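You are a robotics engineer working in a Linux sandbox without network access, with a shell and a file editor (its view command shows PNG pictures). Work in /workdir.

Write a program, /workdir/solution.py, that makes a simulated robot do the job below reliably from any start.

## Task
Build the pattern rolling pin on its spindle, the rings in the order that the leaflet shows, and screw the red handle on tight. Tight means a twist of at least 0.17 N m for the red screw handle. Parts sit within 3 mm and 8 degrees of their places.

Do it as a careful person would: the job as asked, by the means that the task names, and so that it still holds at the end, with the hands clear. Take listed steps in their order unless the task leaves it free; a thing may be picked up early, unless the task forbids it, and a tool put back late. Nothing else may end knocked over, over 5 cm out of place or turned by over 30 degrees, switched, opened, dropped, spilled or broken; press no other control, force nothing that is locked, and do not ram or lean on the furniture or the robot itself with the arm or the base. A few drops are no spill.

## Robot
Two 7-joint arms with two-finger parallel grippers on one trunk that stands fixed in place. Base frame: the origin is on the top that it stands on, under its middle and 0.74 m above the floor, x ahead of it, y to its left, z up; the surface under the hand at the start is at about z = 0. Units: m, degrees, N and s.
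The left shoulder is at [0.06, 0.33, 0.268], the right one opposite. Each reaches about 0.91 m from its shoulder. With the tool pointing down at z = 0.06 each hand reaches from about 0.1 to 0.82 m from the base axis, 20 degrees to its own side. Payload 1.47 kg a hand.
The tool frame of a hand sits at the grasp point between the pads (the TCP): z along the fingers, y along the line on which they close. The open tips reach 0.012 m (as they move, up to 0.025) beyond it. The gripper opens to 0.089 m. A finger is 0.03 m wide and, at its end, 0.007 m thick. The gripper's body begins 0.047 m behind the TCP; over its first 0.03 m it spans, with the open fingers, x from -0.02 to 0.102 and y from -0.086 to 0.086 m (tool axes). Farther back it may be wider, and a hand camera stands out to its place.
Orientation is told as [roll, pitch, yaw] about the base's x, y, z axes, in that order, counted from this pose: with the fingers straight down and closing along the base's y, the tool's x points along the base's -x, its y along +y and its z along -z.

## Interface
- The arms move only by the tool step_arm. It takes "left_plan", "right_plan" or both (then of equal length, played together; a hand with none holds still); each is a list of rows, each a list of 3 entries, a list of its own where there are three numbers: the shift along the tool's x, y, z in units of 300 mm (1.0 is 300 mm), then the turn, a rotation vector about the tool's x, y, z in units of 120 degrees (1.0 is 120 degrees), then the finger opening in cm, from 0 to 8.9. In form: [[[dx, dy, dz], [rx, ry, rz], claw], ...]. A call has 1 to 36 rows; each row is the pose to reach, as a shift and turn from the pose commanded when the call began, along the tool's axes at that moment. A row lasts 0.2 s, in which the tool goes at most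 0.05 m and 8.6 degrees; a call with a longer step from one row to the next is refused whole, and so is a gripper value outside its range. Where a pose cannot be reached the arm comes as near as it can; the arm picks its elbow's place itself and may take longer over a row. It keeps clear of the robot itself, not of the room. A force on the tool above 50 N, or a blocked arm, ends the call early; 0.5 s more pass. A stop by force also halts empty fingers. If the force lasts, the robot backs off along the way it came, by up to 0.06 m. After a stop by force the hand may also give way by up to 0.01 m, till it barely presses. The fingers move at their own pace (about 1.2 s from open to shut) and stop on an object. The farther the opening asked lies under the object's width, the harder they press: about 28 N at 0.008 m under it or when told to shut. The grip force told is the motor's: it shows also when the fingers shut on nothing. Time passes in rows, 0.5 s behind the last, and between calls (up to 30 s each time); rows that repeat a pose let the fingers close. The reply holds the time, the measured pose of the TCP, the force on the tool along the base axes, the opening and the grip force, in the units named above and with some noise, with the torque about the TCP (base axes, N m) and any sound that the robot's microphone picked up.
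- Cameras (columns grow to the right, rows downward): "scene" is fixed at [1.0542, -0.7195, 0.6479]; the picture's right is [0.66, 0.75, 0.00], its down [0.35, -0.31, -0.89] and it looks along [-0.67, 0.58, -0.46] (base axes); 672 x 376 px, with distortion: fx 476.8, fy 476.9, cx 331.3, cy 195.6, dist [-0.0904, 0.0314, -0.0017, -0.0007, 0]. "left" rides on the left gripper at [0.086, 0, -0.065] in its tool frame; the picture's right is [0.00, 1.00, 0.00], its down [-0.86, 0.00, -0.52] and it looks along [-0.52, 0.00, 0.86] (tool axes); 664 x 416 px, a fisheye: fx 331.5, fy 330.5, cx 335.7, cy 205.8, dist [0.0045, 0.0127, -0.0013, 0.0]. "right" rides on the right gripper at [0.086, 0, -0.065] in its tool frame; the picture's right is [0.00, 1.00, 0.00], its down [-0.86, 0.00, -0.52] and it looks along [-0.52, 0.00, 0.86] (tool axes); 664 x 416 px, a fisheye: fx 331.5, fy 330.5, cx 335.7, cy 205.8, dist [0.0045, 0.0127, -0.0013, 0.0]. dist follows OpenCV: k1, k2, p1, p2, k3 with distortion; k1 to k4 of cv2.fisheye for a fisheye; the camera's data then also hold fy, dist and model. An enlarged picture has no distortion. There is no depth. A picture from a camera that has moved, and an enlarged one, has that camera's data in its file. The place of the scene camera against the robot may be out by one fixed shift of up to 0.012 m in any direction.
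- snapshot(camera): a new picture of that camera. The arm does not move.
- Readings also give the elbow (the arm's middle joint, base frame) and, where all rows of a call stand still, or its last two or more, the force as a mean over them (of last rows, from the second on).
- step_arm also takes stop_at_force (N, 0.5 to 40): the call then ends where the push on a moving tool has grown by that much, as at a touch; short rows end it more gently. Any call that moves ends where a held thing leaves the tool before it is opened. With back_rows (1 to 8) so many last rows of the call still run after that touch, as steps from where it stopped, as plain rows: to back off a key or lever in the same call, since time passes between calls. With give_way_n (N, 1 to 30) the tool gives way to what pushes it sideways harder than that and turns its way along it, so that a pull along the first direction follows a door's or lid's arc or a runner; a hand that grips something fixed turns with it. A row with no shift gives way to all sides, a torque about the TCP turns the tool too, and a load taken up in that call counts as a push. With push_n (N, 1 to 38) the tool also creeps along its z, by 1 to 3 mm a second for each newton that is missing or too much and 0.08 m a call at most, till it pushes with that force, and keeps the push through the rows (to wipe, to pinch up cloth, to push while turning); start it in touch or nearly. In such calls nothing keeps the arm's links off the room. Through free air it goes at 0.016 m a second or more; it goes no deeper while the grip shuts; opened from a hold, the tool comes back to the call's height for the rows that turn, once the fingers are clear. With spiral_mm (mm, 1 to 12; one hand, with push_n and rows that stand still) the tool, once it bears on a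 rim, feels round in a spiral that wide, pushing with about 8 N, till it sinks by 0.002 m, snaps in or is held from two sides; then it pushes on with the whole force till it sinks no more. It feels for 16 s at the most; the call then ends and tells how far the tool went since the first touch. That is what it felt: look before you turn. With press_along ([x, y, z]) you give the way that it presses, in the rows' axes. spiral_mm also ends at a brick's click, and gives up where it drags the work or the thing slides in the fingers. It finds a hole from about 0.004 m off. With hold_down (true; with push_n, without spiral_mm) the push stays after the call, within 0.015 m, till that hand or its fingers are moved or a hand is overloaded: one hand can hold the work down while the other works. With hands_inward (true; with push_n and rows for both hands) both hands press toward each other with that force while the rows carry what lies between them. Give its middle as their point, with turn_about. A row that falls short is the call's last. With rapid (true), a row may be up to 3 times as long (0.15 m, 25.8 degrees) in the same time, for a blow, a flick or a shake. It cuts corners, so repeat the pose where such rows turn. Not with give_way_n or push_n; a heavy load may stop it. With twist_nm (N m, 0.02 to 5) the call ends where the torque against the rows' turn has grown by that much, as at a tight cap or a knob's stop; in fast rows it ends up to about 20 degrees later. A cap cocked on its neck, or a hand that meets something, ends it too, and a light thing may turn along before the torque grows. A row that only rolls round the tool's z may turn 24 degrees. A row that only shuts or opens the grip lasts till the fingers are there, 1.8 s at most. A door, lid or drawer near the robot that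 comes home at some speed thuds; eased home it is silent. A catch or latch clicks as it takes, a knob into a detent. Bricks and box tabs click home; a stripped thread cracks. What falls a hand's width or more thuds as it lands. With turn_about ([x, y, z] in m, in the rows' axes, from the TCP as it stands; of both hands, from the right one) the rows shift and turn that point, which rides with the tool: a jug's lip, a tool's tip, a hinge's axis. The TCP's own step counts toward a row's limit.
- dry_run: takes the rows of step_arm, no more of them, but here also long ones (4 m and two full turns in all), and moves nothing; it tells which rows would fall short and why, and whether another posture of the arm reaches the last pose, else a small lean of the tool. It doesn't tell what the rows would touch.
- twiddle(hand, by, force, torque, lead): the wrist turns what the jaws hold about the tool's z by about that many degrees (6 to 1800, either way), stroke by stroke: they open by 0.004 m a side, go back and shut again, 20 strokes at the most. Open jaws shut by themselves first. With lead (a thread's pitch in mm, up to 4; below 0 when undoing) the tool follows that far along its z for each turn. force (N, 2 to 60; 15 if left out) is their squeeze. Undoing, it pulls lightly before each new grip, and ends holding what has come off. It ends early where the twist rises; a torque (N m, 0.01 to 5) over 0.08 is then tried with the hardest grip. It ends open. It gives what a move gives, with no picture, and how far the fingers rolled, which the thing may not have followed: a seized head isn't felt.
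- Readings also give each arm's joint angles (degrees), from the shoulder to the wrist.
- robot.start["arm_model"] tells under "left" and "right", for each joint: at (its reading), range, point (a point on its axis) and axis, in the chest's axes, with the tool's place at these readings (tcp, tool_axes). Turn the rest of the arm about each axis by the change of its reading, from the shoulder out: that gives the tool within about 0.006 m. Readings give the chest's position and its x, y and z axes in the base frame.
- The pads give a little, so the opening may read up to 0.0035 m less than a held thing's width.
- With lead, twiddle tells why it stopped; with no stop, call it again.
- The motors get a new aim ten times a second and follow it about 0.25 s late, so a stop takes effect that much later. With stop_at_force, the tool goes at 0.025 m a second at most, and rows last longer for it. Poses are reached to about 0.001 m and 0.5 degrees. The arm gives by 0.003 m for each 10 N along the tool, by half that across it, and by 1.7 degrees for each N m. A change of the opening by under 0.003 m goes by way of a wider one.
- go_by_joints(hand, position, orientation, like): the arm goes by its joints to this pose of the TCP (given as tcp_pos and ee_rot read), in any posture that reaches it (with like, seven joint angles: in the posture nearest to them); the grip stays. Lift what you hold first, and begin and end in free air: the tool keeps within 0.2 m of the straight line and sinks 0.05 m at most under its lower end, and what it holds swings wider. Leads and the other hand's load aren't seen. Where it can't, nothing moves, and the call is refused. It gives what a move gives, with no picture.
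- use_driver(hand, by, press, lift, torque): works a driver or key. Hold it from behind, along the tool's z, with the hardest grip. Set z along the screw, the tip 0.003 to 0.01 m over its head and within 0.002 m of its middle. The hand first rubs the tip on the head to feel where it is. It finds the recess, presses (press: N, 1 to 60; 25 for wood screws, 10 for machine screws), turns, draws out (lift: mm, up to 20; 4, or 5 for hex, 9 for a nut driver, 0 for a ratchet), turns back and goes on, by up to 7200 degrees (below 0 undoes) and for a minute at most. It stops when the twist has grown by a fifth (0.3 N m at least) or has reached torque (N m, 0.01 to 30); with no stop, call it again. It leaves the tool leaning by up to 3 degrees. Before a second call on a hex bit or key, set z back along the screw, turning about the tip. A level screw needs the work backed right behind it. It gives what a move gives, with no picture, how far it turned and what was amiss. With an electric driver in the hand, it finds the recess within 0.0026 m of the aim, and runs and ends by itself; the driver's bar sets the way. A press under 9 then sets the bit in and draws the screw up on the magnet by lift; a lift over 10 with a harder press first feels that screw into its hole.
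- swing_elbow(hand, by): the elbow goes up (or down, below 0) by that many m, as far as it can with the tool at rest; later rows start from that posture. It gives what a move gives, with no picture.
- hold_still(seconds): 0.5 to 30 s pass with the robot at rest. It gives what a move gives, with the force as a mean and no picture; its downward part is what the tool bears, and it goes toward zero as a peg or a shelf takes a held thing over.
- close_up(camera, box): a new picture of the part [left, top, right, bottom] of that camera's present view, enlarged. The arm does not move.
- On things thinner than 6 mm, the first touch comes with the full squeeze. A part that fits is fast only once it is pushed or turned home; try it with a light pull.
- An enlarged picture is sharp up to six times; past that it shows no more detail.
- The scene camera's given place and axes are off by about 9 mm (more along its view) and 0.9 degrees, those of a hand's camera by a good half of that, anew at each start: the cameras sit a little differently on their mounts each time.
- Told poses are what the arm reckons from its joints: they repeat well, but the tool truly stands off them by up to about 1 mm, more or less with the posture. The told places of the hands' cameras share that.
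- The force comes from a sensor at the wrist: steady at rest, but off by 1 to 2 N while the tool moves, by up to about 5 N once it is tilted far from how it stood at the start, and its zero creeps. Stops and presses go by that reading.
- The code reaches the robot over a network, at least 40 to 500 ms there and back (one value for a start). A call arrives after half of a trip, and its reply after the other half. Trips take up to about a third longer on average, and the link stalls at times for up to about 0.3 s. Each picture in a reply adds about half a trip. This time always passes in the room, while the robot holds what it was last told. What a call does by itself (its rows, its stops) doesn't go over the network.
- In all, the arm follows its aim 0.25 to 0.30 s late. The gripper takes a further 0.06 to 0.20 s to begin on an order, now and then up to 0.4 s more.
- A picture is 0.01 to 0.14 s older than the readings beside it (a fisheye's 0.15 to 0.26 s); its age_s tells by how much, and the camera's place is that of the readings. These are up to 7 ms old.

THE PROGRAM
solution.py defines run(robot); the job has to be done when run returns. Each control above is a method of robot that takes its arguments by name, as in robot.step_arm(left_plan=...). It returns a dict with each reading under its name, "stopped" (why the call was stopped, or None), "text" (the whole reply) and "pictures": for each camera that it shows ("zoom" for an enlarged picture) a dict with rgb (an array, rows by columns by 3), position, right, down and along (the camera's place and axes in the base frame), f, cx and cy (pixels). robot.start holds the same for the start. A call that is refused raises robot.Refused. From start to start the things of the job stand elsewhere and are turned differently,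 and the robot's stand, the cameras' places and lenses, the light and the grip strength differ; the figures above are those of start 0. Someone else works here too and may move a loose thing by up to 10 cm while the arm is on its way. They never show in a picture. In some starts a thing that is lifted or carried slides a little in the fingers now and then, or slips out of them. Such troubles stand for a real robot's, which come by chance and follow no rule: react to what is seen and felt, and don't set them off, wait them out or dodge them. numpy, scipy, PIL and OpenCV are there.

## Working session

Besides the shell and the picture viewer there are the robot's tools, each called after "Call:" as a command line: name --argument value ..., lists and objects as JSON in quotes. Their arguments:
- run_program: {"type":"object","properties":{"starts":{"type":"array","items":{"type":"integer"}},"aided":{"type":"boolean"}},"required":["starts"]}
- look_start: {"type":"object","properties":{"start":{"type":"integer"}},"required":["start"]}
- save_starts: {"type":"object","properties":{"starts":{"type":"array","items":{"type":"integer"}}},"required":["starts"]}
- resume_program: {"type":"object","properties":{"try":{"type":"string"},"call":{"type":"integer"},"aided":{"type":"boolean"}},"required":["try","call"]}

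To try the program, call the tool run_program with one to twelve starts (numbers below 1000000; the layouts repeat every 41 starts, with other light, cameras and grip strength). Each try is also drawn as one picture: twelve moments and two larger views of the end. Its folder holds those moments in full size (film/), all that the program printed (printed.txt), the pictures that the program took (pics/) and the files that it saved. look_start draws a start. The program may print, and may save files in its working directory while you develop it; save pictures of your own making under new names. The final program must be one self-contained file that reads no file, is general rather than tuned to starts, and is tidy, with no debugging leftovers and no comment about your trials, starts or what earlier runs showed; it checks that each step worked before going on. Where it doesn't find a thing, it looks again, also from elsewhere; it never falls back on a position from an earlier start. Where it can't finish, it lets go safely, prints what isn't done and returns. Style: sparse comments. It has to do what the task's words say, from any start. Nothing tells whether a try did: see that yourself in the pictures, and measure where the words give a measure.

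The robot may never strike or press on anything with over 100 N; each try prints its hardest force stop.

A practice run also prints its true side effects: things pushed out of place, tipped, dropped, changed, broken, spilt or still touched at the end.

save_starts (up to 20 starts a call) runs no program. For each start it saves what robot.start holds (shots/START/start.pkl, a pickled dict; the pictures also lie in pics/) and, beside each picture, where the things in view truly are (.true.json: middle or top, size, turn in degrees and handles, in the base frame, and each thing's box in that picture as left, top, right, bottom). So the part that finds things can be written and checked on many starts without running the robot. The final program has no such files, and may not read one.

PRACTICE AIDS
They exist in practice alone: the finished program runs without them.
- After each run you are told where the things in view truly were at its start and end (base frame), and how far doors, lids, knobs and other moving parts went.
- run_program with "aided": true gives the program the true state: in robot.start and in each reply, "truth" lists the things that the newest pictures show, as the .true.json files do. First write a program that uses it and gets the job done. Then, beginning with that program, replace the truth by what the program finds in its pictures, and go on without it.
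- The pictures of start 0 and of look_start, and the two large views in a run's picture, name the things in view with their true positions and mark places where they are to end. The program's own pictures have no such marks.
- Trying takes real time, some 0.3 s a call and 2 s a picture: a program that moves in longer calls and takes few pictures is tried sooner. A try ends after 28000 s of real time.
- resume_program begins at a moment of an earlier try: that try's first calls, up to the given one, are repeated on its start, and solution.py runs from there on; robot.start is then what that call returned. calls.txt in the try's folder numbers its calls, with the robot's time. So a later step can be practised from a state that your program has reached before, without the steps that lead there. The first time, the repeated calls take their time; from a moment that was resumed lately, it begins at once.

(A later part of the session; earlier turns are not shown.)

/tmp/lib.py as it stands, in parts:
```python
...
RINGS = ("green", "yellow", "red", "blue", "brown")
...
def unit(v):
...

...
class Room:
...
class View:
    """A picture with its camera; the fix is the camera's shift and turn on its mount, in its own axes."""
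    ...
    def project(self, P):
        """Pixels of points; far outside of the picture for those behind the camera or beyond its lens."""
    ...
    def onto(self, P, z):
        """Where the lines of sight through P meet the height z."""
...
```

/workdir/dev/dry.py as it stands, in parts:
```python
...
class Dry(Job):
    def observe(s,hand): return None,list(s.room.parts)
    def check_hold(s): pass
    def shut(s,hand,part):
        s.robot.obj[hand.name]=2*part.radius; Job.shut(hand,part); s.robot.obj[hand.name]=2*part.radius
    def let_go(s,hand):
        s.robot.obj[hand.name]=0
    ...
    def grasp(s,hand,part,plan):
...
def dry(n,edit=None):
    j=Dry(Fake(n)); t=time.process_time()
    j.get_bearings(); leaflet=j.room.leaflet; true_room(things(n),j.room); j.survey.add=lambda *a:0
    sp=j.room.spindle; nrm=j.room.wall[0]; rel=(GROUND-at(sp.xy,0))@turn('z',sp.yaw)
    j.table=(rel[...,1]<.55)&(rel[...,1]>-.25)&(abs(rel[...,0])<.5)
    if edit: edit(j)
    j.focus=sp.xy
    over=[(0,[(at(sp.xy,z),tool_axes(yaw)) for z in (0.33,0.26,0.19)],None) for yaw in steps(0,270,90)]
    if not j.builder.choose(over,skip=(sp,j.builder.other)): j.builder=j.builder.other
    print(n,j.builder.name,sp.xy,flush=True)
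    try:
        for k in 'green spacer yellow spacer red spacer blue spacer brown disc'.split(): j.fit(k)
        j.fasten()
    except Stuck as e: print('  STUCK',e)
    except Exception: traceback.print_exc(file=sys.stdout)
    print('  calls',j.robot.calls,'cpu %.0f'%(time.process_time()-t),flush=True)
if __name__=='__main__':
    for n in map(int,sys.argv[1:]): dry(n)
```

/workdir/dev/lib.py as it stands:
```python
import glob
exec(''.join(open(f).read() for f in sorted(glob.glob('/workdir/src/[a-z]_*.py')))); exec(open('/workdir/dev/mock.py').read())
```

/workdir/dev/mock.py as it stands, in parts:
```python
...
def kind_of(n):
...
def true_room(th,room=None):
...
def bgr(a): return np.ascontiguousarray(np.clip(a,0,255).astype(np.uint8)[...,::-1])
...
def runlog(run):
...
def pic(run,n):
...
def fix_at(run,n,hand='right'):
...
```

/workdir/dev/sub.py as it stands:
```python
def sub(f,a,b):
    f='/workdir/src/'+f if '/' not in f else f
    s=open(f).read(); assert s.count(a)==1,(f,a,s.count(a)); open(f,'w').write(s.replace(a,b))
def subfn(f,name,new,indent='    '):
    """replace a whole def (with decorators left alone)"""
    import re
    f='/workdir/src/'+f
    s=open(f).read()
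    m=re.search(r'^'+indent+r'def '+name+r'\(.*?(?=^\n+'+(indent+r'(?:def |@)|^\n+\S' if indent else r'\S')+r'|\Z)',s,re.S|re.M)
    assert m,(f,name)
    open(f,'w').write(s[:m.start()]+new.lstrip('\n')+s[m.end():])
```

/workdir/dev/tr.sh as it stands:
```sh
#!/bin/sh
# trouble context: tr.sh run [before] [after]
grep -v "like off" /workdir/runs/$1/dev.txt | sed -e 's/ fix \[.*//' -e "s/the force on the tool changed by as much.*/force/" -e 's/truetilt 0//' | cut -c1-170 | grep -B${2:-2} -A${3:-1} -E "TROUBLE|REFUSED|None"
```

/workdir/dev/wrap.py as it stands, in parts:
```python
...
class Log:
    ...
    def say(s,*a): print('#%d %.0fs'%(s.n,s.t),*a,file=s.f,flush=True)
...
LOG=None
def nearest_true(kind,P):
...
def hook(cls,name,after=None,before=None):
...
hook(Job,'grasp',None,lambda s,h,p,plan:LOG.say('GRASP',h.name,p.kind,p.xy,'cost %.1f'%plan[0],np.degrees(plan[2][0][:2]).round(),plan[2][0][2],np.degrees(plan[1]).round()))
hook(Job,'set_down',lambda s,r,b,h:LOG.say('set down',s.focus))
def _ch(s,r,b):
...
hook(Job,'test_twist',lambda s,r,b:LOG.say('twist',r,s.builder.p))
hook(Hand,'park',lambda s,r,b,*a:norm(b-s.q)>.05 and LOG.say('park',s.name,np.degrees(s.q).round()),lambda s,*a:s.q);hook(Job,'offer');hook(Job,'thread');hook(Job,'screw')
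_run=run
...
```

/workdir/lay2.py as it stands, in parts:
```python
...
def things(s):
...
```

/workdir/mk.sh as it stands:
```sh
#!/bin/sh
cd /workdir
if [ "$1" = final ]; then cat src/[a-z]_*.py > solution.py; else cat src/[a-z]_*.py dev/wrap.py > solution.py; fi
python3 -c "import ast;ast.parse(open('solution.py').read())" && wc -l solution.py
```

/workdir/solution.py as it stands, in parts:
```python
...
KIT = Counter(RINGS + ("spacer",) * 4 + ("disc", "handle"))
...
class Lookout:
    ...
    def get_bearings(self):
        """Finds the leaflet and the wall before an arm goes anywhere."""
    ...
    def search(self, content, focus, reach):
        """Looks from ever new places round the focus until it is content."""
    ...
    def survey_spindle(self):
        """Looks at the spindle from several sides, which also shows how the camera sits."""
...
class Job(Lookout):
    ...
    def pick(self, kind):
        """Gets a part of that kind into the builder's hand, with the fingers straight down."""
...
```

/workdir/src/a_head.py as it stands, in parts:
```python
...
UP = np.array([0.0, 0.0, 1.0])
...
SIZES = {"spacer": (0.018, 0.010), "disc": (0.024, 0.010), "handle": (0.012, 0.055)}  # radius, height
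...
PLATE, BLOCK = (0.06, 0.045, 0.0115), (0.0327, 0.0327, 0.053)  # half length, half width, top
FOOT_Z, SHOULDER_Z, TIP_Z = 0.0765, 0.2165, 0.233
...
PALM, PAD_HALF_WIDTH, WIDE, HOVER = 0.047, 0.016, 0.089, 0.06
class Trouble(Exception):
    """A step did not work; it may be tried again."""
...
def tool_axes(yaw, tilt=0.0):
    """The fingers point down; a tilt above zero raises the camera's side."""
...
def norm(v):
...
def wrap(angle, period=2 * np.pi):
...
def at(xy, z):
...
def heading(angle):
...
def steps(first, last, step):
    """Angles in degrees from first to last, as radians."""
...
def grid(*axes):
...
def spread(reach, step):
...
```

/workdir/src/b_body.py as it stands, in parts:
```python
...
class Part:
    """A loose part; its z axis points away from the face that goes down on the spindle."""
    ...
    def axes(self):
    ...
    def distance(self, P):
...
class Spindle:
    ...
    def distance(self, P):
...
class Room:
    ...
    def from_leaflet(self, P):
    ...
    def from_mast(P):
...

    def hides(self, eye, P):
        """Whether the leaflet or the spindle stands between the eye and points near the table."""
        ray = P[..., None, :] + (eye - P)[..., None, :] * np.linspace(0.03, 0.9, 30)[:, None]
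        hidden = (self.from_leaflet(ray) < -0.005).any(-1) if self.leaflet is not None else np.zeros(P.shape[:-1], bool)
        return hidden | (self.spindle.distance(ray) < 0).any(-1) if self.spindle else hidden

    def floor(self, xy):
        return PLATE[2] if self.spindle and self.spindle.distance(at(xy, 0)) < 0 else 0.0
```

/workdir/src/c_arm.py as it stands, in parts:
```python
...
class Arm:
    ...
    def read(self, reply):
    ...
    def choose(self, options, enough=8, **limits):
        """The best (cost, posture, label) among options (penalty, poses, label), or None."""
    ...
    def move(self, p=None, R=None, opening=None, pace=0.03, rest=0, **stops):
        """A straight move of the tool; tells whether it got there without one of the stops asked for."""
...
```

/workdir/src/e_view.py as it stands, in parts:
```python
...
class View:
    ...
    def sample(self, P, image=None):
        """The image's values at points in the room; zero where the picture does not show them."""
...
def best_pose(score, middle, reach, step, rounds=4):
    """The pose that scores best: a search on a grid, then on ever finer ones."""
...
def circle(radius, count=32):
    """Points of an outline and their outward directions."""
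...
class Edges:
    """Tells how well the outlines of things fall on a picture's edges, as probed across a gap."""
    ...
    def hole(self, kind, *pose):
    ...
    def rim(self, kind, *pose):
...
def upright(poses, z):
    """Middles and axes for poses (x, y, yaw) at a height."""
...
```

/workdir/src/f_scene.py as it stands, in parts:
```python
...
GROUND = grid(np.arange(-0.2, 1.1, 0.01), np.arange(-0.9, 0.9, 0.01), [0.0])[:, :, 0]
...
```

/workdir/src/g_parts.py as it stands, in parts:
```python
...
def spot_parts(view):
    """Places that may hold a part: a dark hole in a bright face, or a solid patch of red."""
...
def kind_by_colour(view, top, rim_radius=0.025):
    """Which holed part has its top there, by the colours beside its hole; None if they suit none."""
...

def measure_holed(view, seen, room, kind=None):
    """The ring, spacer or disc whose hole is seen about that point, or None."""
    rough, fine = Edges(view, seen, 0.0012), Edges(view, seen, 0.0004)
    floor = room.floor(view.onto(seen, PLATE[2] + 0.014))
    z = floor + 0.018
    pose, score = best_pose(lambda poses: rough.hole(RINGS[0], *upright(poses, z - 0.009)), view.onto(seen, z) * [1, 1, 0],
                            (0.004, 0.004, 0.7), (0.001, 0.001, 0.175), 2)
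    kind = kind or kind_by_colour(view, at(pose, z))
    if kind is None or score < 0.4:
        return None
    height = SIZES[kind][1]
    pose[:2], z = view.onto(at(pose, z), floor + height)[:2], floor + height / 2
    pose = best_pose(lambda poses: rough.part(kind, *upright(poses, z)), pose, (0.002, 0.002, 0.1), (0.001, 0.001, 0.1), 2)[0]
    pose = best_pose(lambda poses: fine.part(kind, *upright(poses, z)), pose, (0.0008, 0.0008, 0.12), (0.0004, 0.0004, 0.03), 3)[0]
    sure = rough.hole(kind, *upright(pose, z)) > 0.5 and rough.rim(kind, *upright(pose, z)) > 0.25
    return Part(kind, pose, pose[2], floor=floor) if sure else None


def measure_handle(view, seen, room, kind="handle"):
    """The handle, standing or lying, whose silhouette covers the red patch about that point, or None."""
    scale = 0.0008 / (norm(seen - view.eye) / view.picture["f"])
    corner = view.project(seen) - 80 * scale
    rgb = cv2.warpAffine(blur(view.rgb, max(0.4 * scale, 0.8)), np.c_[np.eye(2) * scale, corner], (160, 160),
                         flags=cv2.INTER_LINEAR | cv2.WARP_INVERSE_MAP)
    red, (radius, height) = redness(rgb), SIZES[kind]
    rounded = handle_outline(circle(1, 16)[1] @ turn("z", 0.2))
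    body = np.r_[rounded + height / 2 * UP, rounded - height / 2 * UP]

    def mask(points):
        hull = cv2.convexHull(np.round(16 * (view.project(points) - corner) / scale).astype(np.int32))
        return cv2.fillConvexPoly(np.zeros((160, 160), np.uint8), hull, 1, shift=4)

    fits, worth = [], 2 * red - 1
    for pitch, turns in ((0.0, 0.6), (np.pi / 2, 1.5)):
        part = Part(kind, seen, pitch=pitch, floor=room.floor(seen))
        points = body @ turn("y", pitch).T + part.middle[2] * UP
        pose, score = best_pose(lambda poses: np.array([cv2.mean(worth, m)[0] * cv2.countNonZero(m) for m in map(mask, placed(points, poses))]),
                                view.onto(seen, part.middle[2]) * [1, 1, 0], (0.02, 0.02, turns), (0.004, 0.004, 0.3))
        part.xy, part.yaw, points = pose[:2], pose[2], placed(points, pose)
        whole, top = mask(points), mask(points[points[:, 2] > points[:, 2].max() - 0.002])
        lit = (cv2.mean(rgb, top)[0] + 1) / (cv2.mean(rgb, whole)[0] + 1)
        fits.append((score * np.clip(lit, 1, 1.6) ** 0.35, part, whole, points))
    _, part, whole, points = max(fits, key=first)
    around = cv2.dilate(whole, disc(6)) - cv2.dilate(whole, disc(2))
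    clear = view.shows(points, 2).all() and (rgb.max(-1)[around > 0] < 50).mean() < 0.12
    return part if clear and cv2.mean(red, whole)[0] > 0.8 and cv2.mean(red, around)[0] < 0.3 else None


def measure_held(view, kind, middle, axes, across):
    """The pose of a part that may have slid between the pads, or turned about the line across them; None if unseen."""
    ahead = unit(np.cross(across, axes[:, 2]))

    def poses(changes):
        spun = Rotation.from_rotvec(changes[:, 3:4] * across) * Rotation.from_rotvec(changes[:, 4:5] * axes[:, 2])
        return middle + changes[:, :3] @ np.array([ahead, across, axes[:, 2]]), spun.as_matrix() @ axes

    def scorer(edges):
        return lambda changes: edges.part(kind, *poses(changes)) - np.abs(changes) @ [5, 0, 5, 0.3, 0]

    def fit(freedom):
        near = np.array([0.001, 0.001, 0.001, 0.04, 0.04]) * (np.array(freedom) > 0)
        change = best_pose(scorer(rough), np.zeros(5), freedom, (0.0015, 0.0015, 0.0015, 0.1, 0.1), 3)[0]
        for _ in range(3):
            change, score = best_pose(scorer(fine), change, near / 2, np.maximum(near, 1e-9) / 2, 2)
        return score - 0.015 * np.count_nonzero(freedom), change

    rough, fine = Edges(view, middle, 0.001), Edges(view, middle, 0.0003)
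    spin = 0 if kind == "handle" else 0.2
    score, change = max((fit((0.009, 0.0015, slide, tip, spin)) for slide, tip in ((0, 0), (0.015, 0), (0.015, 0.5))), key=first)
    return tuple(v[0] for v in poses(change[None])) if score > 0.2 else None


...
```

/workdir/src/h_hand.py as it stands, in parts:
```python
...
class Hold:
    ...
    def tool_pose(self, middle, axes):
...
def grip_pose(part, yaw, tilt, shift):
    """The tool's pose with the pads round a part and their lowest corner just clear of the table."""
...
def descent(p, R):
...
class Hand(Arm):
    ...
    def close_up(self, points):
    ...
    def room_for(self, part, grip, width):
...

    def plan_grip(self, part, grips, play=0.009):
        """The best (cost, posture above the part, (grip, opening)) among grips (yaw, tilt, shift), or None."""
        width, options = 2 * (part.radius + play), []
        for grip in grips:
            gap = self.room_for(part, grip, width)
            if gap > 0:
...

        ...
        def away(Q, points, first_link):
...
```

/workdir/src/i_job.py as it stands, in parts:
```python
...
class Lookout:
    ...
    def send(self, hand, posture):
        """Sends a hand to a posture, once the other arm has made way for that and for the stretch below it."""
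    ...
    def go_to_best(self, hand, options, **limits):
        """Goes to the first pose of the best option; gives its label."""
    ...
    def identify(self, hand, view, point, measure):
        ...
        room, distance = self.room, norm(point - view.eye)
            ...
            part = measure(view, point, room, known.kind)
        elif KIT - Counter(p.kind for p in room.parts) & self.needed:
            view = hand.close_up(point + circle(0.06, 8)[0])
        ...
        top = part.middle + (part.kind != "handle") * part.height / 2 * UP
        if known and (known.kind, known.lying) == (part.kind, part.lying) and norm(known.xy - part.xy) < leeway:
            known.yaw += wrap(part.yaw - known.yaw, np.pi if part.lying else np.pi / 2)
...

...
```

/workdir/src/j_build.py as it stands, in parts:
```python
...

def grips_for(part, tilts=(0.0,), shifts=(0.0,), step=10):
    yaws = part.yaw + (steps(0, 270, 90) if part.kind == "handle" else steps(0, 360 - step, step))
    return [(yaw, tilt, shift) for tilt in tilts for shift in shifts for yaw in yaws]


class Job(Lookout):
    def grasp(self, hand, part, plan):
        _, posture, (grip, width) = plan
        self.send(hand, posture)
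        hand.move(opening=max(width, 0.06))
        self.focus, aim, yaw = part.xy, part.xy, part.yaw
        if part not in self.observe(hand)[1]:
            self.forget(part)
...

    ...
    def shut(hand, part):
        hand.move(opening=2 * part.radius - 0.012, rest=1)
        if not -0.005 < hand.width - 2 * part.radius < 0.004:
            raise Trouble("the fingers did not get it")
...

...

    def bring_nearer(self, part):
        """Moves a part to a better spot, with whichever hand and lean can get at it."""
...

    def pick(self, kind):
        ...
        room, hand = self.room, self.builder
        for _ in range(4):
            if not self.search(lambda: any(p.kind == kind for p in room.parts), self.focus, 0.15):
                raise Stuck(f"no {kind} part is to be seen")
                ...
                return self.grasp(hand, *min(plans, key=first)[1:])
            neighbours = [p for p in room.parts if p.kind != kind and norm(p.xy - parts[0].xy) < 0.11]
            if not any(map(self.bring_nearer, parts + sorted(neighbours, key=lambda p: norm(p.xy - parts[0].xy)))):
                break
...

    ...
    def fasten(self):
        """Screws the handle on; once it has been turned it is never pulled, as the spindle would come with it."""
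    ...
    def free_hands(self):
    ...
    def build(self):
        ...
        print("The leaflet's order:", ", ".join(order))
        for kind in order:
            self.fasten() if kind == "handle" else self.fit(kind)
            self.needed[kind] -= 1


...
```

```bash
cd /workdir && python3 - <<'E'
exec(open('dev/sub.py').read())
subfn('b_body.py','hides','''
    def hides(self, eye, P):
        """Whether the mast, the leaflet or the spindle stands between the eye and points near the table."""
        ray = P[..., None, :] + (eye - P)[..., None, :] * np.linspace(0.03, 0.9, 30)[:, None]
        hidden = self.from_mast(ray) < 0
        if self.leaflet is not None:
            hidden |= self.from_leaflet(ray) < -0.005
        if self.spindle:
            hidden |= self.spindle.distance(ray) < 0
        return hidden.any(-1)
''')
subfn('h_hand.py','plan_grip','''
    def blind_to(self, part, p, R):
        return self.room.hides(p + R @ self.mount_p, part.middle + circle(0.012, 4)[0] + 0.005 * UP).any()

    def plan_grip(self, part, grips, play=0.009):
        """The best (cost, posture above the part, (grip, opening)) among grips (yaw, tilt, shift), or None."""
        width, options = 2 * (part.radius + play), []
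        for grip in grips:
            gap = self.room_for(part, grip, width)
            if gap > 0:
                poses = descent(*grip_pose(part, *grip))
                penalty = abs(grip[1]) + 60 * abs(grip[2]) + 60 * max(0.012 - gap, 0) + 3 * self.blind_to(part, *poses[0])
                options.append((penalty, poses, (grip, width)))
        return self.choose(options, 36, width=width, skip=(part, self.other))
''')
sub('g_parts.py','''def measure_held(''','''def end_is_holed(view, part, side):
    """Whether the end of the handle on that side of its axis shows a hole."""
    middle = part.middle + side * part.height / 2 * part.axes[:, 2]
    centres = middle + grid(spread(0.003, 0.001), spread(0.003, 0.001), [0]).reshape(-1, 1, 3) @ part.axes.T
    inner, outer = (np.median(view.sample(centres + circle(r, 12)[0] @ part.axes.T), 1) for r in (0.002, 0.007))
    return norm(np.log((inner + 10) / (outer + 10))).max() > 0.45


def measure_held(''')
sub('g_parts.py','''    return part if clear and cv2.mean(red, whole)[0] > 0.8''','''    if not part.lying and norm(seen - view.eye) < 0.25 and end_is_holed(view, part, 1):
        part.pitch = np.pi
    return part if clear and cv2.mean(red, whole)[0] > 0.75''')
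sub('i_job.py','(known.kind, known.lying) == (part.kind, part.lying)','(known.kind, known.pitch) == (part.kind, part.pitch)')
s=open('src/j_build.py').read()
a=s.index('def grips_for('); b=s.index('class Job(')
s=s[:a]+'''def grips_for(part, tilts=(0.0,), shifts=(0.0,), step=10):
    step = 180 if part.lying else 90 if part.kind == "handle" else step
    return [(part.yaw + yaw, tilt, shift) for tilt in tilts for shift in shifts for yaw in steps(0, 360 - step, step)]


def righting_grips(part):
    """Grips on a fallen handle that lean so far that it can be set down a quarter turn nearer to upright."""
    ahead, back, shift = (52, -33, 0.008) if part.lying else (60, -40, 0)
    return [(part.yaw, np.radians(ahead), shift), (part.yaw + np.pi, np.radians(back), -shift)]


'''+s[b:]
open('src/j_build.py','w').write(s)
sub('j_build.py','if part not in self.observe(hand)[1]:','if part not in self.observe(hand)[1] and (part not in self.room.parts or not hand.blind_to(part, hand.p, hand.R)):')
subfn('j_build.py','set_down','''
    def bare_spots(self, hand):
        room, spots = self.room, []
        bare = GROUND[ndimage.binary_erosion(ndimage.binary_closing(self.table, iterations=4), iterations=7)][::3]
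        free = np.minimum(room.gap(bare + 0.005 * UP), 0.08)
        cost = norm(bare - at(room.spindle.xy, 0)) + 0.5 * norm(bare - at(hand.p, 0)) - 8 * free
        for spot in bare[free > 0.04][cost[free > 0.04].argsort()]:
            if len(spots) < 40 and all(norm(spot - other) > 0.05 for other in spots):
                spots.append(spot)
        return spots

    def plan_set_down(self, hand):
        """The (cost, posture above it, part) for a spot where the builder can take it up again; upright, if the grip allows."""
        hold, spots = hand.hold, self.bare_spots(hand)
        for pitch in (0.0, np.pi / 2)[:1 + (hold.kind == "handle")]:
            for spot in spots:
                parts = [Part(hold.kind, spot, yaw, pitch) for yaw in steps(0, 340, 20)]
                options = [(0, descent(*hold.tool_pose(part.middle, part.axes)), part) for part in parts]
                options = [option for option in options if option[1][0][1][2, 2] < -0.4]
                if pitch:
                    options = [option for option in options if self.builder.plan_grip(option[2], righting_grips(option[2]))]
                found = hand.choose(options, 18, width=hand.width + 0.018, skip=(hand.other,))
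                if found and (pitch or self.builder.plan_grip(found[2], grips_for(found[2], step=45))):
                    return found
        raise Trouble("there is no free spot for it")

    def set_down(self, hand):
        _, posture, part = self.plan_set_down(hand)
        self.send(hand, posture)
        self.focus = part.xy
        hand.move(hand.aim_p - (HOVER + 0.003) * UP, pace=0.01, stop_at_force=4)
        self.let_go(hand)
        self.room.parts.append(part)
        hand.move(hand.aim_p + HOVER * UP)

    def find_hole(self, part):
        """Looks at an end of the lying handle; gives the part with its axis pointing away from the threaded end."""
        options = []
        for swerve in steps(-40, 40, 20):
            for yaw in part.yaw + swerve + steps(0, 180, 180):
                options += [(abs(swerve) + abs(tilt) + 4 * z, [(at(part.middle - 0.7 * z * heading(yaw), z), tool_axes(yaw, tilt))], None)
                            for tilt in steps(-20, 20, 20) for z in (0.09, 0.14, 0.2)]
        options = [option for option in options if not self.builder.blind_to(part, *option[1][0])]
        hand = next((h for h in (self.builder, self.builder.other) if h.choose(options, 1, skip=(h.other,))), self.builder)
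        self.go_to_best(hand, options)
        hand.move(opening=WIDE)
        part = next((p for p in self.observe(hand)[1] if p.lying), None)
        if part is None:
            self.room.parts = [p for p in self.room.parts if not p.lying]
            raise Trouble("it does not lie where it seemed to")
        view = hand.close_up(part.middle + circle(0.05, 8)[0])
        side = np.sign((view.eye - part.middle) @ part.axes[:, 2])
        part.yaw += np.pi * (end_is_holed(view, part, side) == (side > 0))
        return part
''')
subfn('j_build.py','bring_nearer','''
    def shift(self, part):
        """Moves a part to a better spot, or rights it, with whichever hand and lean can get at it."""
        stages = [(grips_for(part, steps(0, 30, 15)), 0.009), (grips_for(part, np.radians([-20, -10, 40, 50])), 0.009),
                  (grips_for(part, steps(-30, 50, 10), (-0.007, 0, 0.007), 5), 0.005)]
        for grips, play in ([(righting_grips(part), 0.009)] if part.pitch else []) + stages:
            plans = [(hand.plan_grip(part, grips, play), hand) for hand in self.hands]
            plans = [(plan[0] + (hand is not self.builder), hand, plan) for plan, hand in plans if plan]
            if plans:
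                _, hand, plan = min(plans, key=first)
                self.grasp(hand, part, plan)
                self.set_down(hand)
                return True
        return False

    def make_room(self, order):
        """Moves the parts that the growing stack would shut in before their turn comes."""
        spindle = self.room.spindle
        levels = dict(zip(order, FOOT_Z + np.cumsum([0] + [SIZES[kind][1] for kind in order])))
        for part in [p for p in self.room.parts if norm(p.xy - spindle.xy) < 0.15]:
            spindle.level = levels[part.kind]
            shut_in = not self.builder.plan_grip(part, grips_for(part))
            spindle.level = FOOT_Z
            try:
                if shut_in and part in self.room.parts:
                    self.free_hands()
                    self.shift(part)
            except Trouble as trouble:
                print(f"Making room: {trouble}.")
''')
sub('j_build.py','''            neighbours = [p for p in room.parts if p.kind != kind and norm(p.xy - parts[0].xy) < 0.11]
            if not any(map(self.bring_nearer,''','''            parts = [self.find_hole(part) if part.lying else part for part in parts]
            neighbours = [p for p in room.parts if p.kind != kind and norm(p.xy - parts[0].xy) < 0.11]
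            if not any(map(self.shift,''')
sub('j_build.py','''        for kind in order:
            self.fasten()''','''        self.make_room(order)
        for kind in order:
            self.fasten()''')
sub('j_build.py','for _ in range(4):\n            if not self.search','for _ in range(6):\n            if not self.search')
sub('/workdir/dev/dry.py','''        for k in 'green spacer yellow spacer red spacer blue spacer brown disc'.split(): j.fit(k)''','''        order='green spacer yellow spacer red spacer blue spacer brown disc handle'.split()
        if not edit: j.make_room(order)
        for k in order[:-1]*(not edit): j.fit(k)''')
sub('/workdir/dev/dry.py','''    def check_hold(s): pass''','''    def check_hold(s): pass
    def find_hole(s,part):
        try: return Job.find_hole(s,part)
        except (AttributeError,KeyError): return part''')
sub('/workdir/dev/wrap.py',"hook(Job,'offer');","hook(Job,'find_hole',lambda s,r,b,p:LOG.say('hole',r.xy,np.degrees(r.yaw).round(),nearest_true('handle',r.middle)));hook(Job,'offer');")
E
cat > /tmp/d4.py <<'E'
src=open('/workdir/dev/dry.py').read().split("if __name__")[0]; exec(src)
rng=np.random.default_rng(int(sys.argv[1]))
for n in rng.choice(40,14):
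    def edit(j):
        while True:
            xy=j.room.spindle.xy+rng.normal(0,.14,2)
            j.room.parts=[]
            if j.room.gap(at(xy,.01)[None])>.03 and min(norm(xy-[.06,.33]),norm(xy-[.06,-.33]))>.12 and xy[0]>.05: break
        j.room.parts=[Part('handle',xy,rng.uniform(0,6.28),np.pi/2 if rng.random()<.85 else np.pi)]; j.room.spindle.level=SHOULDER_Z
        print('>',xy.round(2),np.degrees([j.room.parts[0].yaw,j.room.parts[0].pitch]).round(),end=' ')
    dry(n,edit)
E
./mk.sh; OMP_NUM_THREADS=1 python3 dev/dry.py 38 5 2 & OMP_NUM_THREADS=1 python3 /tmp/d4.py 0 | uniq -c | sed 's/^ *1 //; s/q5.*//' | awk '{printf "%s%s", (/^>/ ? "\n" : " |"), $0}' | tr -s ' '| cut -c1-330 ; wait
```

```text
1677 solution.py
38 right [0.18 0.05]
  r spacer [ 0.09 -0.01] c3.1 t-20 s-0.007 q5/6 [30. 45.]
  r red [ 0.05 -0.17] c4.2 t0 s0.0 q5/6 [155. -39.]
  r brown [ 0.2  -0.23] c3.5 t0 s0.0 q5/6 [154. -39.]
  calls 204 cpu 11
5 right [ 0.4  -0.07]
  r disc [0.12 0.02] c1.5 t30 s0.0 q5/6 [28. 59.]
  calls 191 cpu 9
2 right [ 0.4  -0.07]
  r disc [ 0.49 -0.02] c2.4 t15 s0.0 q5/6 [-4. 66.]
  r spacer [ 0.12 -0.14] c3.5 t0 s0.0 q5/6 [-144.  -43.]
  calls 199 cpu 11

> [0.36 0.05] [336. 90.] 34 right [0.23 0.15] | r handle [0.36 0.05] c3.4 t-33 s-0.008 | calls 41 cpu 1
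> [ 0.24 -0.18] [12. 90.] 25 right [0.23 0.15] | r handle [ 0.24 -0.18] c1.7 t-33 s-0.008 | calls 42 cpu 1
> [0.13 0.12] [195. 90.] 20 right [0.23 0.2 ] | l handle [0.13 0.12] c3.5 t-33 s-0.008 | calls 65 cpu 6
> [0.38 0.18] [45. 90.] 10 right [0.23 0.2 ] | l handle [0.38 0.18] c2.3 t-33 s-0.008 | calls 47 cpu 1
> [0.45 0.06] [138. 180.] 12 right [ 0.4 -0.07] | r handle [0.45 0.06] c2.4 t-40 s0 | r handle [0.43 0.08] c2.7 t-33 s-0.008 | calls 62 cpu 3
> [ 0.37 -0.13] [234. 90.] 1 right [ 0.5 -0.07] | r handle [ 0.37 -0.13] c2.9 t-33 s-0.008 | calls 49 cpu 2
> [ 0.45 -0.16] [320. 180.] 3 right [ 0.4 -0.07] | r handle [ 0.45 -0.16] c2.3 t-40 s0 | r handle [ 0.5 -0.19] c2.3 t-33 s-0.008 | calls 61 cpu 3
> [ 0.61 -0.25] [116. 90.] 0 right [ 0.4 -0.07] | r handle [ 0.61 -0.25] c2.5 t-33 s-0.008 | calls 45 cpu 2
> [ 0.61 -0.03] [320. 90.] 7 right [ 0.5 -0.07] | r handle [ 0.61 -0.03] c3.7 t-33 s-0.008 | calls 46 cpu 2
> [ 0.58 -0.02] [ 86. 180.] 32 right [ 0.4 -0.07] | l handle [ 0.58 -0.02] c2.8 t-40 s0 |The handle: there is no free way for the left arm. | r handle [ 0.55 -0.04] c2.6 t-33 s-0.008 | calls 67 cpu 7
> [ 0.32 -0.03] [54. 90.] 25 right [0.23 0.15] | r handle [ 0.32 -0.03] c2.2 t-33 s-0.008 | calls 40 cpu 1
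> [ 0.5 -0.24] [19. 90.] 36 right [ 0.4 -0.07] | r handle [ 0.5 -0.24] c2.5 t-33 s-0.008 | calls 44 cpu 2
> [0.19 0.42] [339. 90.] 20 right [0.23 0.2 ] | l handle [0.19 0.42] c2.5 t-33 s-0.008 | calls 50 cpu 1
> [0.33 0.19] [343. 90.] 24 right [0.23 0.05] | r handle [0.33 0.19] c3.1 t-33 s-0.008 | calls 45 cpu 1
```

```bash
cd /workdir && cat > /tmp/lay.py <<'E'

def build(self):
    self.get_bearings(); self.survey_spindle()
    self.search(lambda: not KIT - Counter(p.kind for p in self.room.parts), self.room.spindle.xy, 0.35)
    hand=self.builder
    for i,(tilt,z) in enumerate(((55,.05),(-40,.07),(55,.12),(0,.2))):
        try:
            self.pick('handle')
            spot=self.bare_spots(hand)[0]
            self.go_to_best(hand,[(0,[(at(spot,z+.06),tool_axes(y,np.radians(tilt))),(at(spot,z),tool_axes(y,np.radians(tilt)))],None) for y in steps(0,330,30)])
            hand.move(hand.aim_p-.06*UP); self.let_go(hand); hand.move(hand.aim_p+.08*UP); self.focus=spot[:2]
            LOG.say('LAID',i,spot)
        except Trouble as e: print(i,e); self.free_hands()
    self.fasten()
Job.build=build
E
./mk.sh; cat /tmp/lay.py >> solution.py
```

```text
1677 solution.py
```

Call:
run_program --starts '[8]' --aided true

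```text
start 8: the program ran to its end; ended at 491 s after 411 calls; force stops 0; side effects: none; picture: runs/017_start8/film.png
truly, at the start (base frame, m): green leaf ring middle [0.264, -0.245, 0.009], turned 55.0 degrees; white spacer middle [0.263, -0.014, 0.005], turned 130.0 degrees; yellow dot ring middle [0.311, 0.097, 0.009], turned 108.0 degrees; white spacer middle [0.687, -0.018, 0.005], turned -18.0 degrees; red diamond ring middle [0.561, -0.048, 0.009], turned -37.0 degrees; white spacer middle [0.348, -0.17, 0.005], turned -97.0 degrees; blue stripe ring middle [0.492, 0.103, 0.009], turned -135.0 degrees; white spacer middle [0.654, -0.106, 0.005], turned 163.0 degrees; brown cross ring middle [0.207, -0.11, 0.009], turned -17.0 degrees; wooden end disc middle [0.601, 0.064, 0.005], turned 159.0 degrees; red screw handle middle [0.43, -0.158, 0.028], turned 121.0 degrees; square spindle middle [0.4, -0.07, 0.123], turned 0.0 degrees; pin leaflet middle [0.606, 0.332, 0.133], turned -2.0 degrees
truly, at the end (base frame, m): green leaf ring middle [0.264, -0.245, 0.009], turned 55.0 degrees; white spacer middle [0.263, -0.014, 0.005], turned 130.0 degrees; yellow dot ring middle [0.311, 0.097, 0.009], turned 108.0 degrees; white spacer middle [0.687, -0.018, 0.005], turned -18.0 degrees; red diamond ring middle [0.561, -0.048, 0.009], turned -37.0 degrees; white spacer middle [0.348, -0.17, 0.005], turned -97.0 degrees; blue stripe ring middle [0.492, 0.103, 0.009], turned -135.0 degrees; white spacer middle [0.654, -0.106, 0.005], turned 163.0 degrees; brown cross ring middle [0.207, -0.11, 0.009], turned -17.0 degrees; wooden end disc middle [0.601, 0.064, 0.005], turned 159.0 degrees; red screw handle middle [0.473, -0.214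, 0.015], turned -52.0 degrees; square spindle middle [0.4, -0.07, 0.123], turned 0.0 degrees
1 the fingers did not get it
The handle: the fingers did not get it.
The handle: the fingers did not get it.
The handle: the fingers did not get it.
The handle: the fingers did not get it.
The handle: the fingers did not get it.
The handle: the fingers did not get it.
The handle: the fingers did not get it.
The handle: the fingers did not get it.
The handle: the fingers did not get it.
The handle: the fingers did not get it.
The handle: the fingers did not get it.
The handle: the fingers did not get it.
Not done: the handle could not be screwed on tight. Not fitted: green, yellow, red, blue, brown, spacer, spacer, spacer, spacer, disc, handle.
```

```bash
cd /workdir; dev/tr.sh 017_start8 5 0 | cut -c1-230 | sed -n 1,24p; python3 - <<'E'
exec(open('dev/lib.py').read())
import re
run='017_start8';L=runlog(run);out=[]
lines=open(f'runs/{run}/dev.txt').read().splitlines()
ns=[int(l.split()[0][1:]) for l in lines if ' hole ' in l][:3]
for n in ns: out.append(cv2.resize(bgr(pic(run,n)['rgb']),(400,400)))
g=[int(l.split()[0][1:]) for l in lines if 'did not get' in l][:3]
for n in g:
    r=L[n][2];print(n,r['right_grip_width'],r['right_grip_force'],r['right_tcp_pos'],r['right_ee_rot'],r['right_contact_force'])
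m=max(k for k in L if k<g[0] and L[k][0]=='snapshot')
out.append(bgr(pic(run,m)['rgb'])[:400,130:530])
cv2.imwrite('pics/m.png',np.hstack(out))
E
```

```text
#58 64s observe right [ 0.34 -0.3   0.46] seen 9 known 11 worst 4.4 disc
#63 70s observe right [ 0.45 -0.14  0.09] seen 4 known 10 worst 358.5 brown
#64 70s hole [ 0.4394 -0.2044] 268.0 {'name': 'red screw handle', 'centre': [0.44, -0.203, 0.012], 'size': [0.024, 0.024, 0.055], 'yaw': 174.0, 'tilt': 90, 'foot_top_z': 
#64 70s GRASP right handle [ 0.4394 -0.2044] cost 2.2 [448. -33.] -0.008 [ 16.   1. -13. 145.  51.  44.  54.]
#70 80s observe right [ 0.44 -0.22  0.09] seen 2 known 10 worst 1.4 handle
#73 86s grasp TROUBLE the fingers did not get it
--
#170 207s observe right [ 0.42 -0.1   0.46] seen 10 known 11 worst 4.7 handle
#174 212s observe right [ 0.53 -0.19  0.09] seen 2 known 11 worst 4.7 handle
#175 212s hole [ 0.468  -0.2151] 29.0 {'name': 'red screw handle', 'centre': [0.471, -0.213, 0.015], 'size': [0.024, 0.024, 0.055], 'yaw': -65.0, 'tilt': 90, 'foot_top_z'
#175 212s GRASP right handle [ 0.468  -0.2151] cost 2.3 [209. -33.] -0.008 [22. 30. -3. 99. -4. 83. -9.]
#180 217s observe right [ 0.48 -0.21  0.09] seen 1 known 11 worst 4.9 handle
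#183 223s grasp TROUBLE the fingers did not get it
#191 229s observe right [ 0.5  -0.3   0.46] seen 10 known 11 worst 4.2 handle
#195 234s observe right [ 0.53 -0.19  0.09] seen 2 known 11 worst 4.2 handle
#196 234s hole [ 0.4686 -0.2146] 20.0 {'name': 'red screw handle', 'centre': [0.471, -0.213, 0.015], 'size': [0.024, 0.024, 0.055], 'yaw': -69.0, 'tilt': 90, 'foot_top_z'
#196 234s GRASP right handle [ 0.4686 -0.2146] cost 2.3 [200. -33.] -0.008 [18. 31. -2. 98. -1. 84. -3.]
#201 239s observe right [ 0.48 -0.21  0.09] seen 1 known 11 worst 4.3 handle
#204 245s grasp TROUBLE the fingers did not get it
#212 252s observe right [ 0.5  -0.3   0.46] seen 9 known 11 worst 4.6 handle
#216 258s observe right [ 0.53 -0.19  0.09] seen 2 known 11 worst 5.0 handle
#217 258s hole [ 0.4678 -0.2154] 16.0 {'name': 'red screw handle', 'centre': [0.471, -0.213, 0.015], 'size': [0.024, 0.024, 0.055], 'yaw': -69.0, 'tilt': 90, 'foot_top_z'
#217 258s GRASP right handle [ 0.4678 -0.2154] cost 2.3 [196. -33.] -0.008 [15. 31.  0. 98. -0. 84.  0.]
#222 264s observe right [ 0.48 -0.21  0.09] seen 1 known 11 worst 4.7 handle
73 0.012 0.0 [0.4382, -0.2203, 0.0311] [0.0, -33.2, 87.9] [-0.1, -0.1, 0.0]
183 0.0296 27.5 [0.4824, -0.2098, 0.0308] [-0.3, -32.9, -159.3] [0.1, 0.0, -0.1]
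204 0.0296 27.1 [0.4833, -0.2088, 0.0308] [0.2, -33.0, -158.7] [-0.1, -0.1, -0.3]
```

View /workdir/pics/m.png

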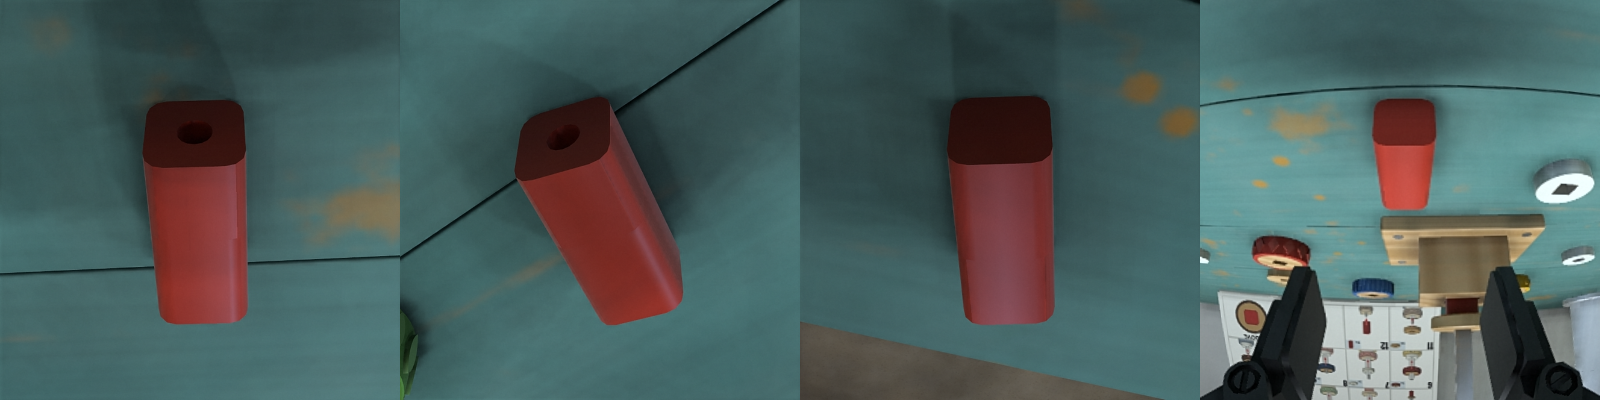

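```bash
cd /workdir && python3 - <<'E'
exec(open('dev/lib.py').read())
run='017_start8';L=runlog(run)
for n in range(69,76):
    name,kw,r=L[n]; print(n,name,r.get('right_tcp_pos'),r.get('right_grip_width'),r.get('right_grip_force'),r.get('right_contact_force'),r.get('heard'),[(t['centre'],t['yaw'],t['tilt']) for t in r.get('truth') or [] if 'handle' in t['name']])
E
sed -n '/^#73 /,/^#170 /p' runs/017_start8/dev.txt | sed -e 's/ fix \[.*//' -e "s/the force on the tool changed by as much.*/force/" -e "s/'name': 'red screw handle', //; s/'size': [^]]*], //" | cut -c1-150; ls runs/017_start8/film | head -20 | tr '\n' ' '
```

```text
69 step_arm [0.439, -0.2205, 0.0911] 0.06 0.0 [0.0, -0.4, 0.0] None [([0.44, -0.203, 0.012], 174.0, 90)]
70 snapshot None None None None None [([0.44, -0.203, 0.012], 174.0, 90)]
71 step_arm [0.439, -0.2205, 0.0911] 0.042 0.1 [-0.1, -0.3, 0.0] None [([0.44, -0.203, 0.012], 174.0, 90)]
72 step_arm [0.4382, -0.2202, 0.0311] 0.042 0.0 [0.2, -0.1, 0.0] None [([0.371, -0.252, 0.012], 157.0, 90)]
73 step_arm [0.4382, -0.2203, 0.0311] 0.012 0.0 [-0.1, -0.1, 0.0] None [([0.371, -0.252, 0.012], 157.0, 90)]
74 step_arm [0.4382, -0.2203, 0.031] 0.03 0.1 [-0.1, 0.1, 0.1] None [([0.371, -0.252, 0.012], 157.0, 90)]
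75 step_arm [0.438, -0.2203, 0.0846] 0.03 0.0 [-0.1, -0.1, 0.3] None [([0.371, -0.252, 0.012], 157.0, 90)]
#73 86s grasp TROUBLE the fingers did not get it
#82 92s observe right [ 0.42 -0.1   0.46] seen 10 known 11 worst 3.8 disc
#87 98s observe right [ 0.41 -0.21  0.09] seen 2 known 11 worst 2.3 handle
#88 98s hole [ 0.3701 -0.2541] 248.0 {'centre': [0.371, -0.252, 0.012], 'yaw': 157.0, 'tilt': 90, 'foot_top_z': [0.0, 0.024]}
#88 98s GRASP right handle [ 0.3701 -0.2541] cost 2.4 [428. -33.] -0.008 [ -2. -20.  -1. 166.  58.  37.  60.]
#94 105s observe right [ 0.36 -0.27  0.09] seen 2 known 11 worst 1.9 handle
#103 124s    step_arm {'stopped': "stopped in row 7 (right hand): force
#105 126s set down [ 0.44 -0.22]
#105 126s GRASP right handle [ 0.44 -0.22] cost 0.4 [280.   0.] 0.0 [ 14.  -3.   3. 142.   0.  41. -84.]
#111 132s observe right [ 0.44 -0.22  0.11] seen 3 known 11 worst 2.4 handle
#120 146s    step_arm {'heard': 'thud'}
#121 148s LAID 2 [ 0.44 -0.22  0.  ]
#127 151s observe right [ 0.42 -0.3   0.46] seen 8 known 11 worst 3.8 disc
#132 158s observe right [ 0.49 -0.25  0.09] seen 1 known 11 worst 2.3 handle
#133 158s hole [ 0.5126 -0.3053] 111.0 {'centre': [0.513, -0.303, 0.012], 'yaw': -159.0, 'tilt': 90, 'foot_top_z': [0.0, 0.024]}
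#133 158s GRASP right handle [ 0.5126 -0.3053] cost 2.2 [291. -33.] -0.008 [ 24.  10.  -7. 134. -48.  45. -57.]
#138 163s observe right [ 0.51 -0.29  0.09] seen 1 known 11 worst 1.8 handle
#148 180s    step_arm {'stopped': "stopped in row 7 (right hand): force
#150 182s set down [ 0.45 -0.21]
#150 182s GRASP right handle [ 0.45 -0.21] cost 0.8 [280.   0.] 0.0 [-39.  -1.  56. 140.   1.  41. -84.]
#155 187s observe right [ 0.45 -0.21  0.11] seen 3 known 11 worst 1.7 handle
#164 201s    step_arm {'heard': 'thud'}
#165 202s LAID 3 [ 0.45 -0.21  0.  ]
#170 207s observe right [ 0.42 -0.1   0.46] seen 10 known 11 worst 4.7 handle
00_0s.png 01_21s.png 02_51s.png 03_75s.png 04_98s.png 05_124s.png 06_164s.png 07_203s.png 08_252s.png 09_311s.png 10_406s.png 11_491s.png 
```

```bash
cd /workdir && cat > /tmp/f1.py <<'E'
exec(open('dev/lib.py').read())
import re
out=[]
for run in sys.argv[1:]:
  for d in sorted(glob.glob(f'runs/{run}*')):
    run_=d[5:]
    if not glob.glob(d+'/log.pkl'): continue
    s=int(run_.split('start')[1])%41; L=runlog(run_); room=true_room(things(s)) if s<40 else Room()
    for n,(name,kw,r) in L.items():
        if name!='snapshot' or not r.get('truth'): continue
        v=View(pic(run_,n),fix_at(run_,n,kw['camera']))
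        if v.eye[2]>.24: continue
        for pt in spot_parts(v)[0]:
            if norm(pt-v.eye)>.25 or room.hides(v.eye,pt): continue
            p=measure_holed(v,pt,room)
            if p is None: continue
            t=min(r['truth'],key=lambda t:norm(np.array(t['centre'])-p.middle))
            if kind_of(t['name'])!=p.kind or norm(np.array(t['centre'])-p.middle)>.006:
                top=p.middle+(.018-p.height/2)*UP; away=circle(1)[1]; away=away[away@unit((top-v.eye)*[1,1,0])>-0.2]
                print(run_,n,p.kind,t['name'],[np.median(v.sample(top+r*away),0).round() for r in (.0135,.0198,.025)])
                u=v.project(p.middle).astype(int); im=np.pad(bgr(v.rgb),((110,110),(110,110),(0,0)))[u[1]:u[1]+220,u[0]:u[0]+220]
                out.append(cv2.resize(im,(300,300)))
while len(out)%5: out.append(out[0]*0)
if out: cv2.imwrite('pics/m.png',np.vstack([np.hstack(out[i:i+5]) for i in range(0,len(out),5)]))
E
python3 /tmp/f1.py 012 014 015 017
```

```text
015_start37 44 disc yellow dot ring [array([237., 192., 117.], dtype=float32), array([134., 170., 154.], dtype=float32), array([129., 167., 157.], dtype=float32)]
015_start5 40 disc green leaf ring [array([190., 144.,  97.], dtype=float32), array([ 83., 115.,  67.], dtype=float32), array([ 85., 107.,  98.], dtype=float32)]
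```

View /workdir/pics/m.png

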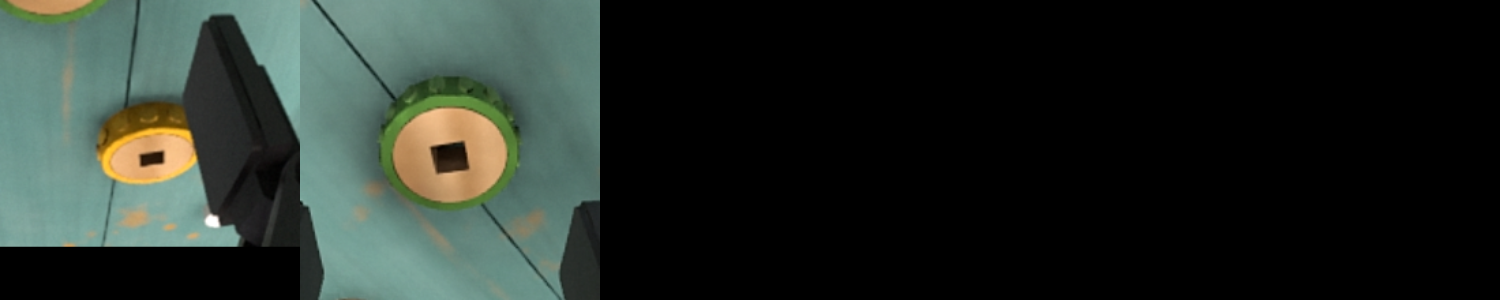

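```bash
cd /workdir && python3 - <<'E'
exec(open('dev/sub.py').read())
subfn('g_parts.py','measure_holed','''
def measure_holed(view, seen, room, kind=None):
    """The ring, spacer or disc whose hole is seen about that point, or None."""
    rough, fine = Edges(view, seen, 0.0012), Edges(view, seen, 0.0004)
    floor, fits = room.floor(view.onto(seen, PLATE[2] + 0.014)), []
    for shape in [kind] if kind else [RINGS[0], "spacer", "disc"]:
        z, top = floor + SIZES[shape][1] / 2, floor + SIZES[shape][1]
        pose, score = best_pose(lambda poses: rough.part(shape, *upright(poses, z)), view.onto(seen, top) * [1, 1, 0],
                                (0.006, 0.006, 0.7), (0.0012, 0.0012, 0.175), 2)
        found = kind or kind_by_colour(view, at(pose, top), 0.025 if shape in RINGS else 0.0275)
        if found and SIZES[found] == SIZES[shape]:
            fits.append((score, found, pose, z))
    if not fits:
        return None
    _, kind, pose, z = max(fits, key=first)
    pose = best_pose(lambda poses: fine.part(kind, *upright(poses, z)), pose, (0.0008, 0.0008, 0.12), (0.0004, 0.0004, 0.03), 3)[0]
    sure = rough.hole(kind, *upright(pose, z)) > 0.5 and rough.rim(kind, *upright(pose, z)) > 0.25
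    return Part(kind, pose, pose[2], floor=floor) if sure else None
''','')
sub('j_build.py','if not -0.005 < hand.width - 2 * part.radius < 0.004:','if not -0.005 < hand.width - 2 * part.radius < 0.004 + 0.004 * part.lying:')
sub('j_build.py','(HOVER + 0.003) * UP, pace','(HOVER + 0.006) * UP, pace')
sub('i_job.py','''        elif KIT - Counter(p.kind for p in room.parts) & self.needed:''','''        elif distance < 1.7 * view.eye[2] and self.needed - Counter(p.kind for p in room.parts):''')
E
cat > /tmp/f2.py <<'E'
exec(open('dev/lib.py').read())
out=[];tot=Counter();errs=[]
for run in sys.argv[1:]:
  for d in sorted(glob.glob(f'runs/{run}*')):
    run_=d[5:]
    if not glob.glob(d+'/log.pkl'): continue
    s=int(run_.split('start')[1])%41; L=runlog(run_); room=true_room(things(s)) if s<40 else Room(); room.spindle.level=.2
    for n,(name,kw,r) in L.items():
        if name not in('snapshot','close_up') or not r.get('truth') or kw['camera']!='right': continue
        v=View(pic(run_,n),fix_at(run_,9999))
        if name=='snapshot':
            pts=[pt for pt in spot_parts(v)[0] if not room.hides(v.eye,pt)]; last=(pts,v.eye)
            pts=[pt for pt in pts if norm(pt-v.eye)<.25]
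        elif norm(last[1]-v.eye)<.001 and v.picture['f']>700: pts=[pt for pt in last[0] if norm(v.project(pt)/v.size-.5)<.08 and norm(pt-v.eye)<1.7*v.eye[2]]
        else: continue
        for pt in pts:
            p=measure_holed(v,pt,room)
            t=min(r['truth'],key=lambda t:norm(np.array(t['centre'])-pt)); k=kind_of(t['name']) if norm(np.array(t['centre'])-pt)<.02 else None
            k=None if k=='handle' else k
            good=(p and p.kind)==k; tot[name,good]+=1
            if good and p: errs.append(norm(p.xy-t['centre'][:2]))
            if not good:
                print(run_[4:],n,name,p and p.kind,k,'d %.2f h %.2f'%(norm(pt-v.eye),v.eye[2]))
                u=v.project(pt).astype(int); R=int(.045*v.picture['f']/norm(pt-v.eye)); im=np.pad(bgr(v.rgb),((R,R),(R,R),(0,0)))[u[1]:u[1]+2*R,u[0]:u[0]+2*R]
                out.append(cv2.resize(im,(180,180)))
print(tot,np.percentile(errs,[50,90,100]))
while len(out)%8: out.append(out[0]*0)
if out: cv2.imwrite('pics/m.png',np.vstack([np.hstack(out[i:i+8]) for i in range(0,len(out),8)]))
E
python3 /tmp/f2.py 012 015 017
```

```text
start10 47 snapshot disc yellow d 0.20 h 0.14
start37 44 snapshot disc yellow d 0.25 h 0.15
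start8 216 snapshot brown red d 0.18 h 0.15
start8 237 snapshot brown red d 0.18 h 0.15
start8 298 snapshot brown red d 0.18 h 0.15
start8 339 snapshot brown red d 0.18 h 0.15
Counter({('snapshot', True): 86, ('close_up', True): 68, ('snapshot', False): 6}) [0.0015 0.0027 0.0041]
```

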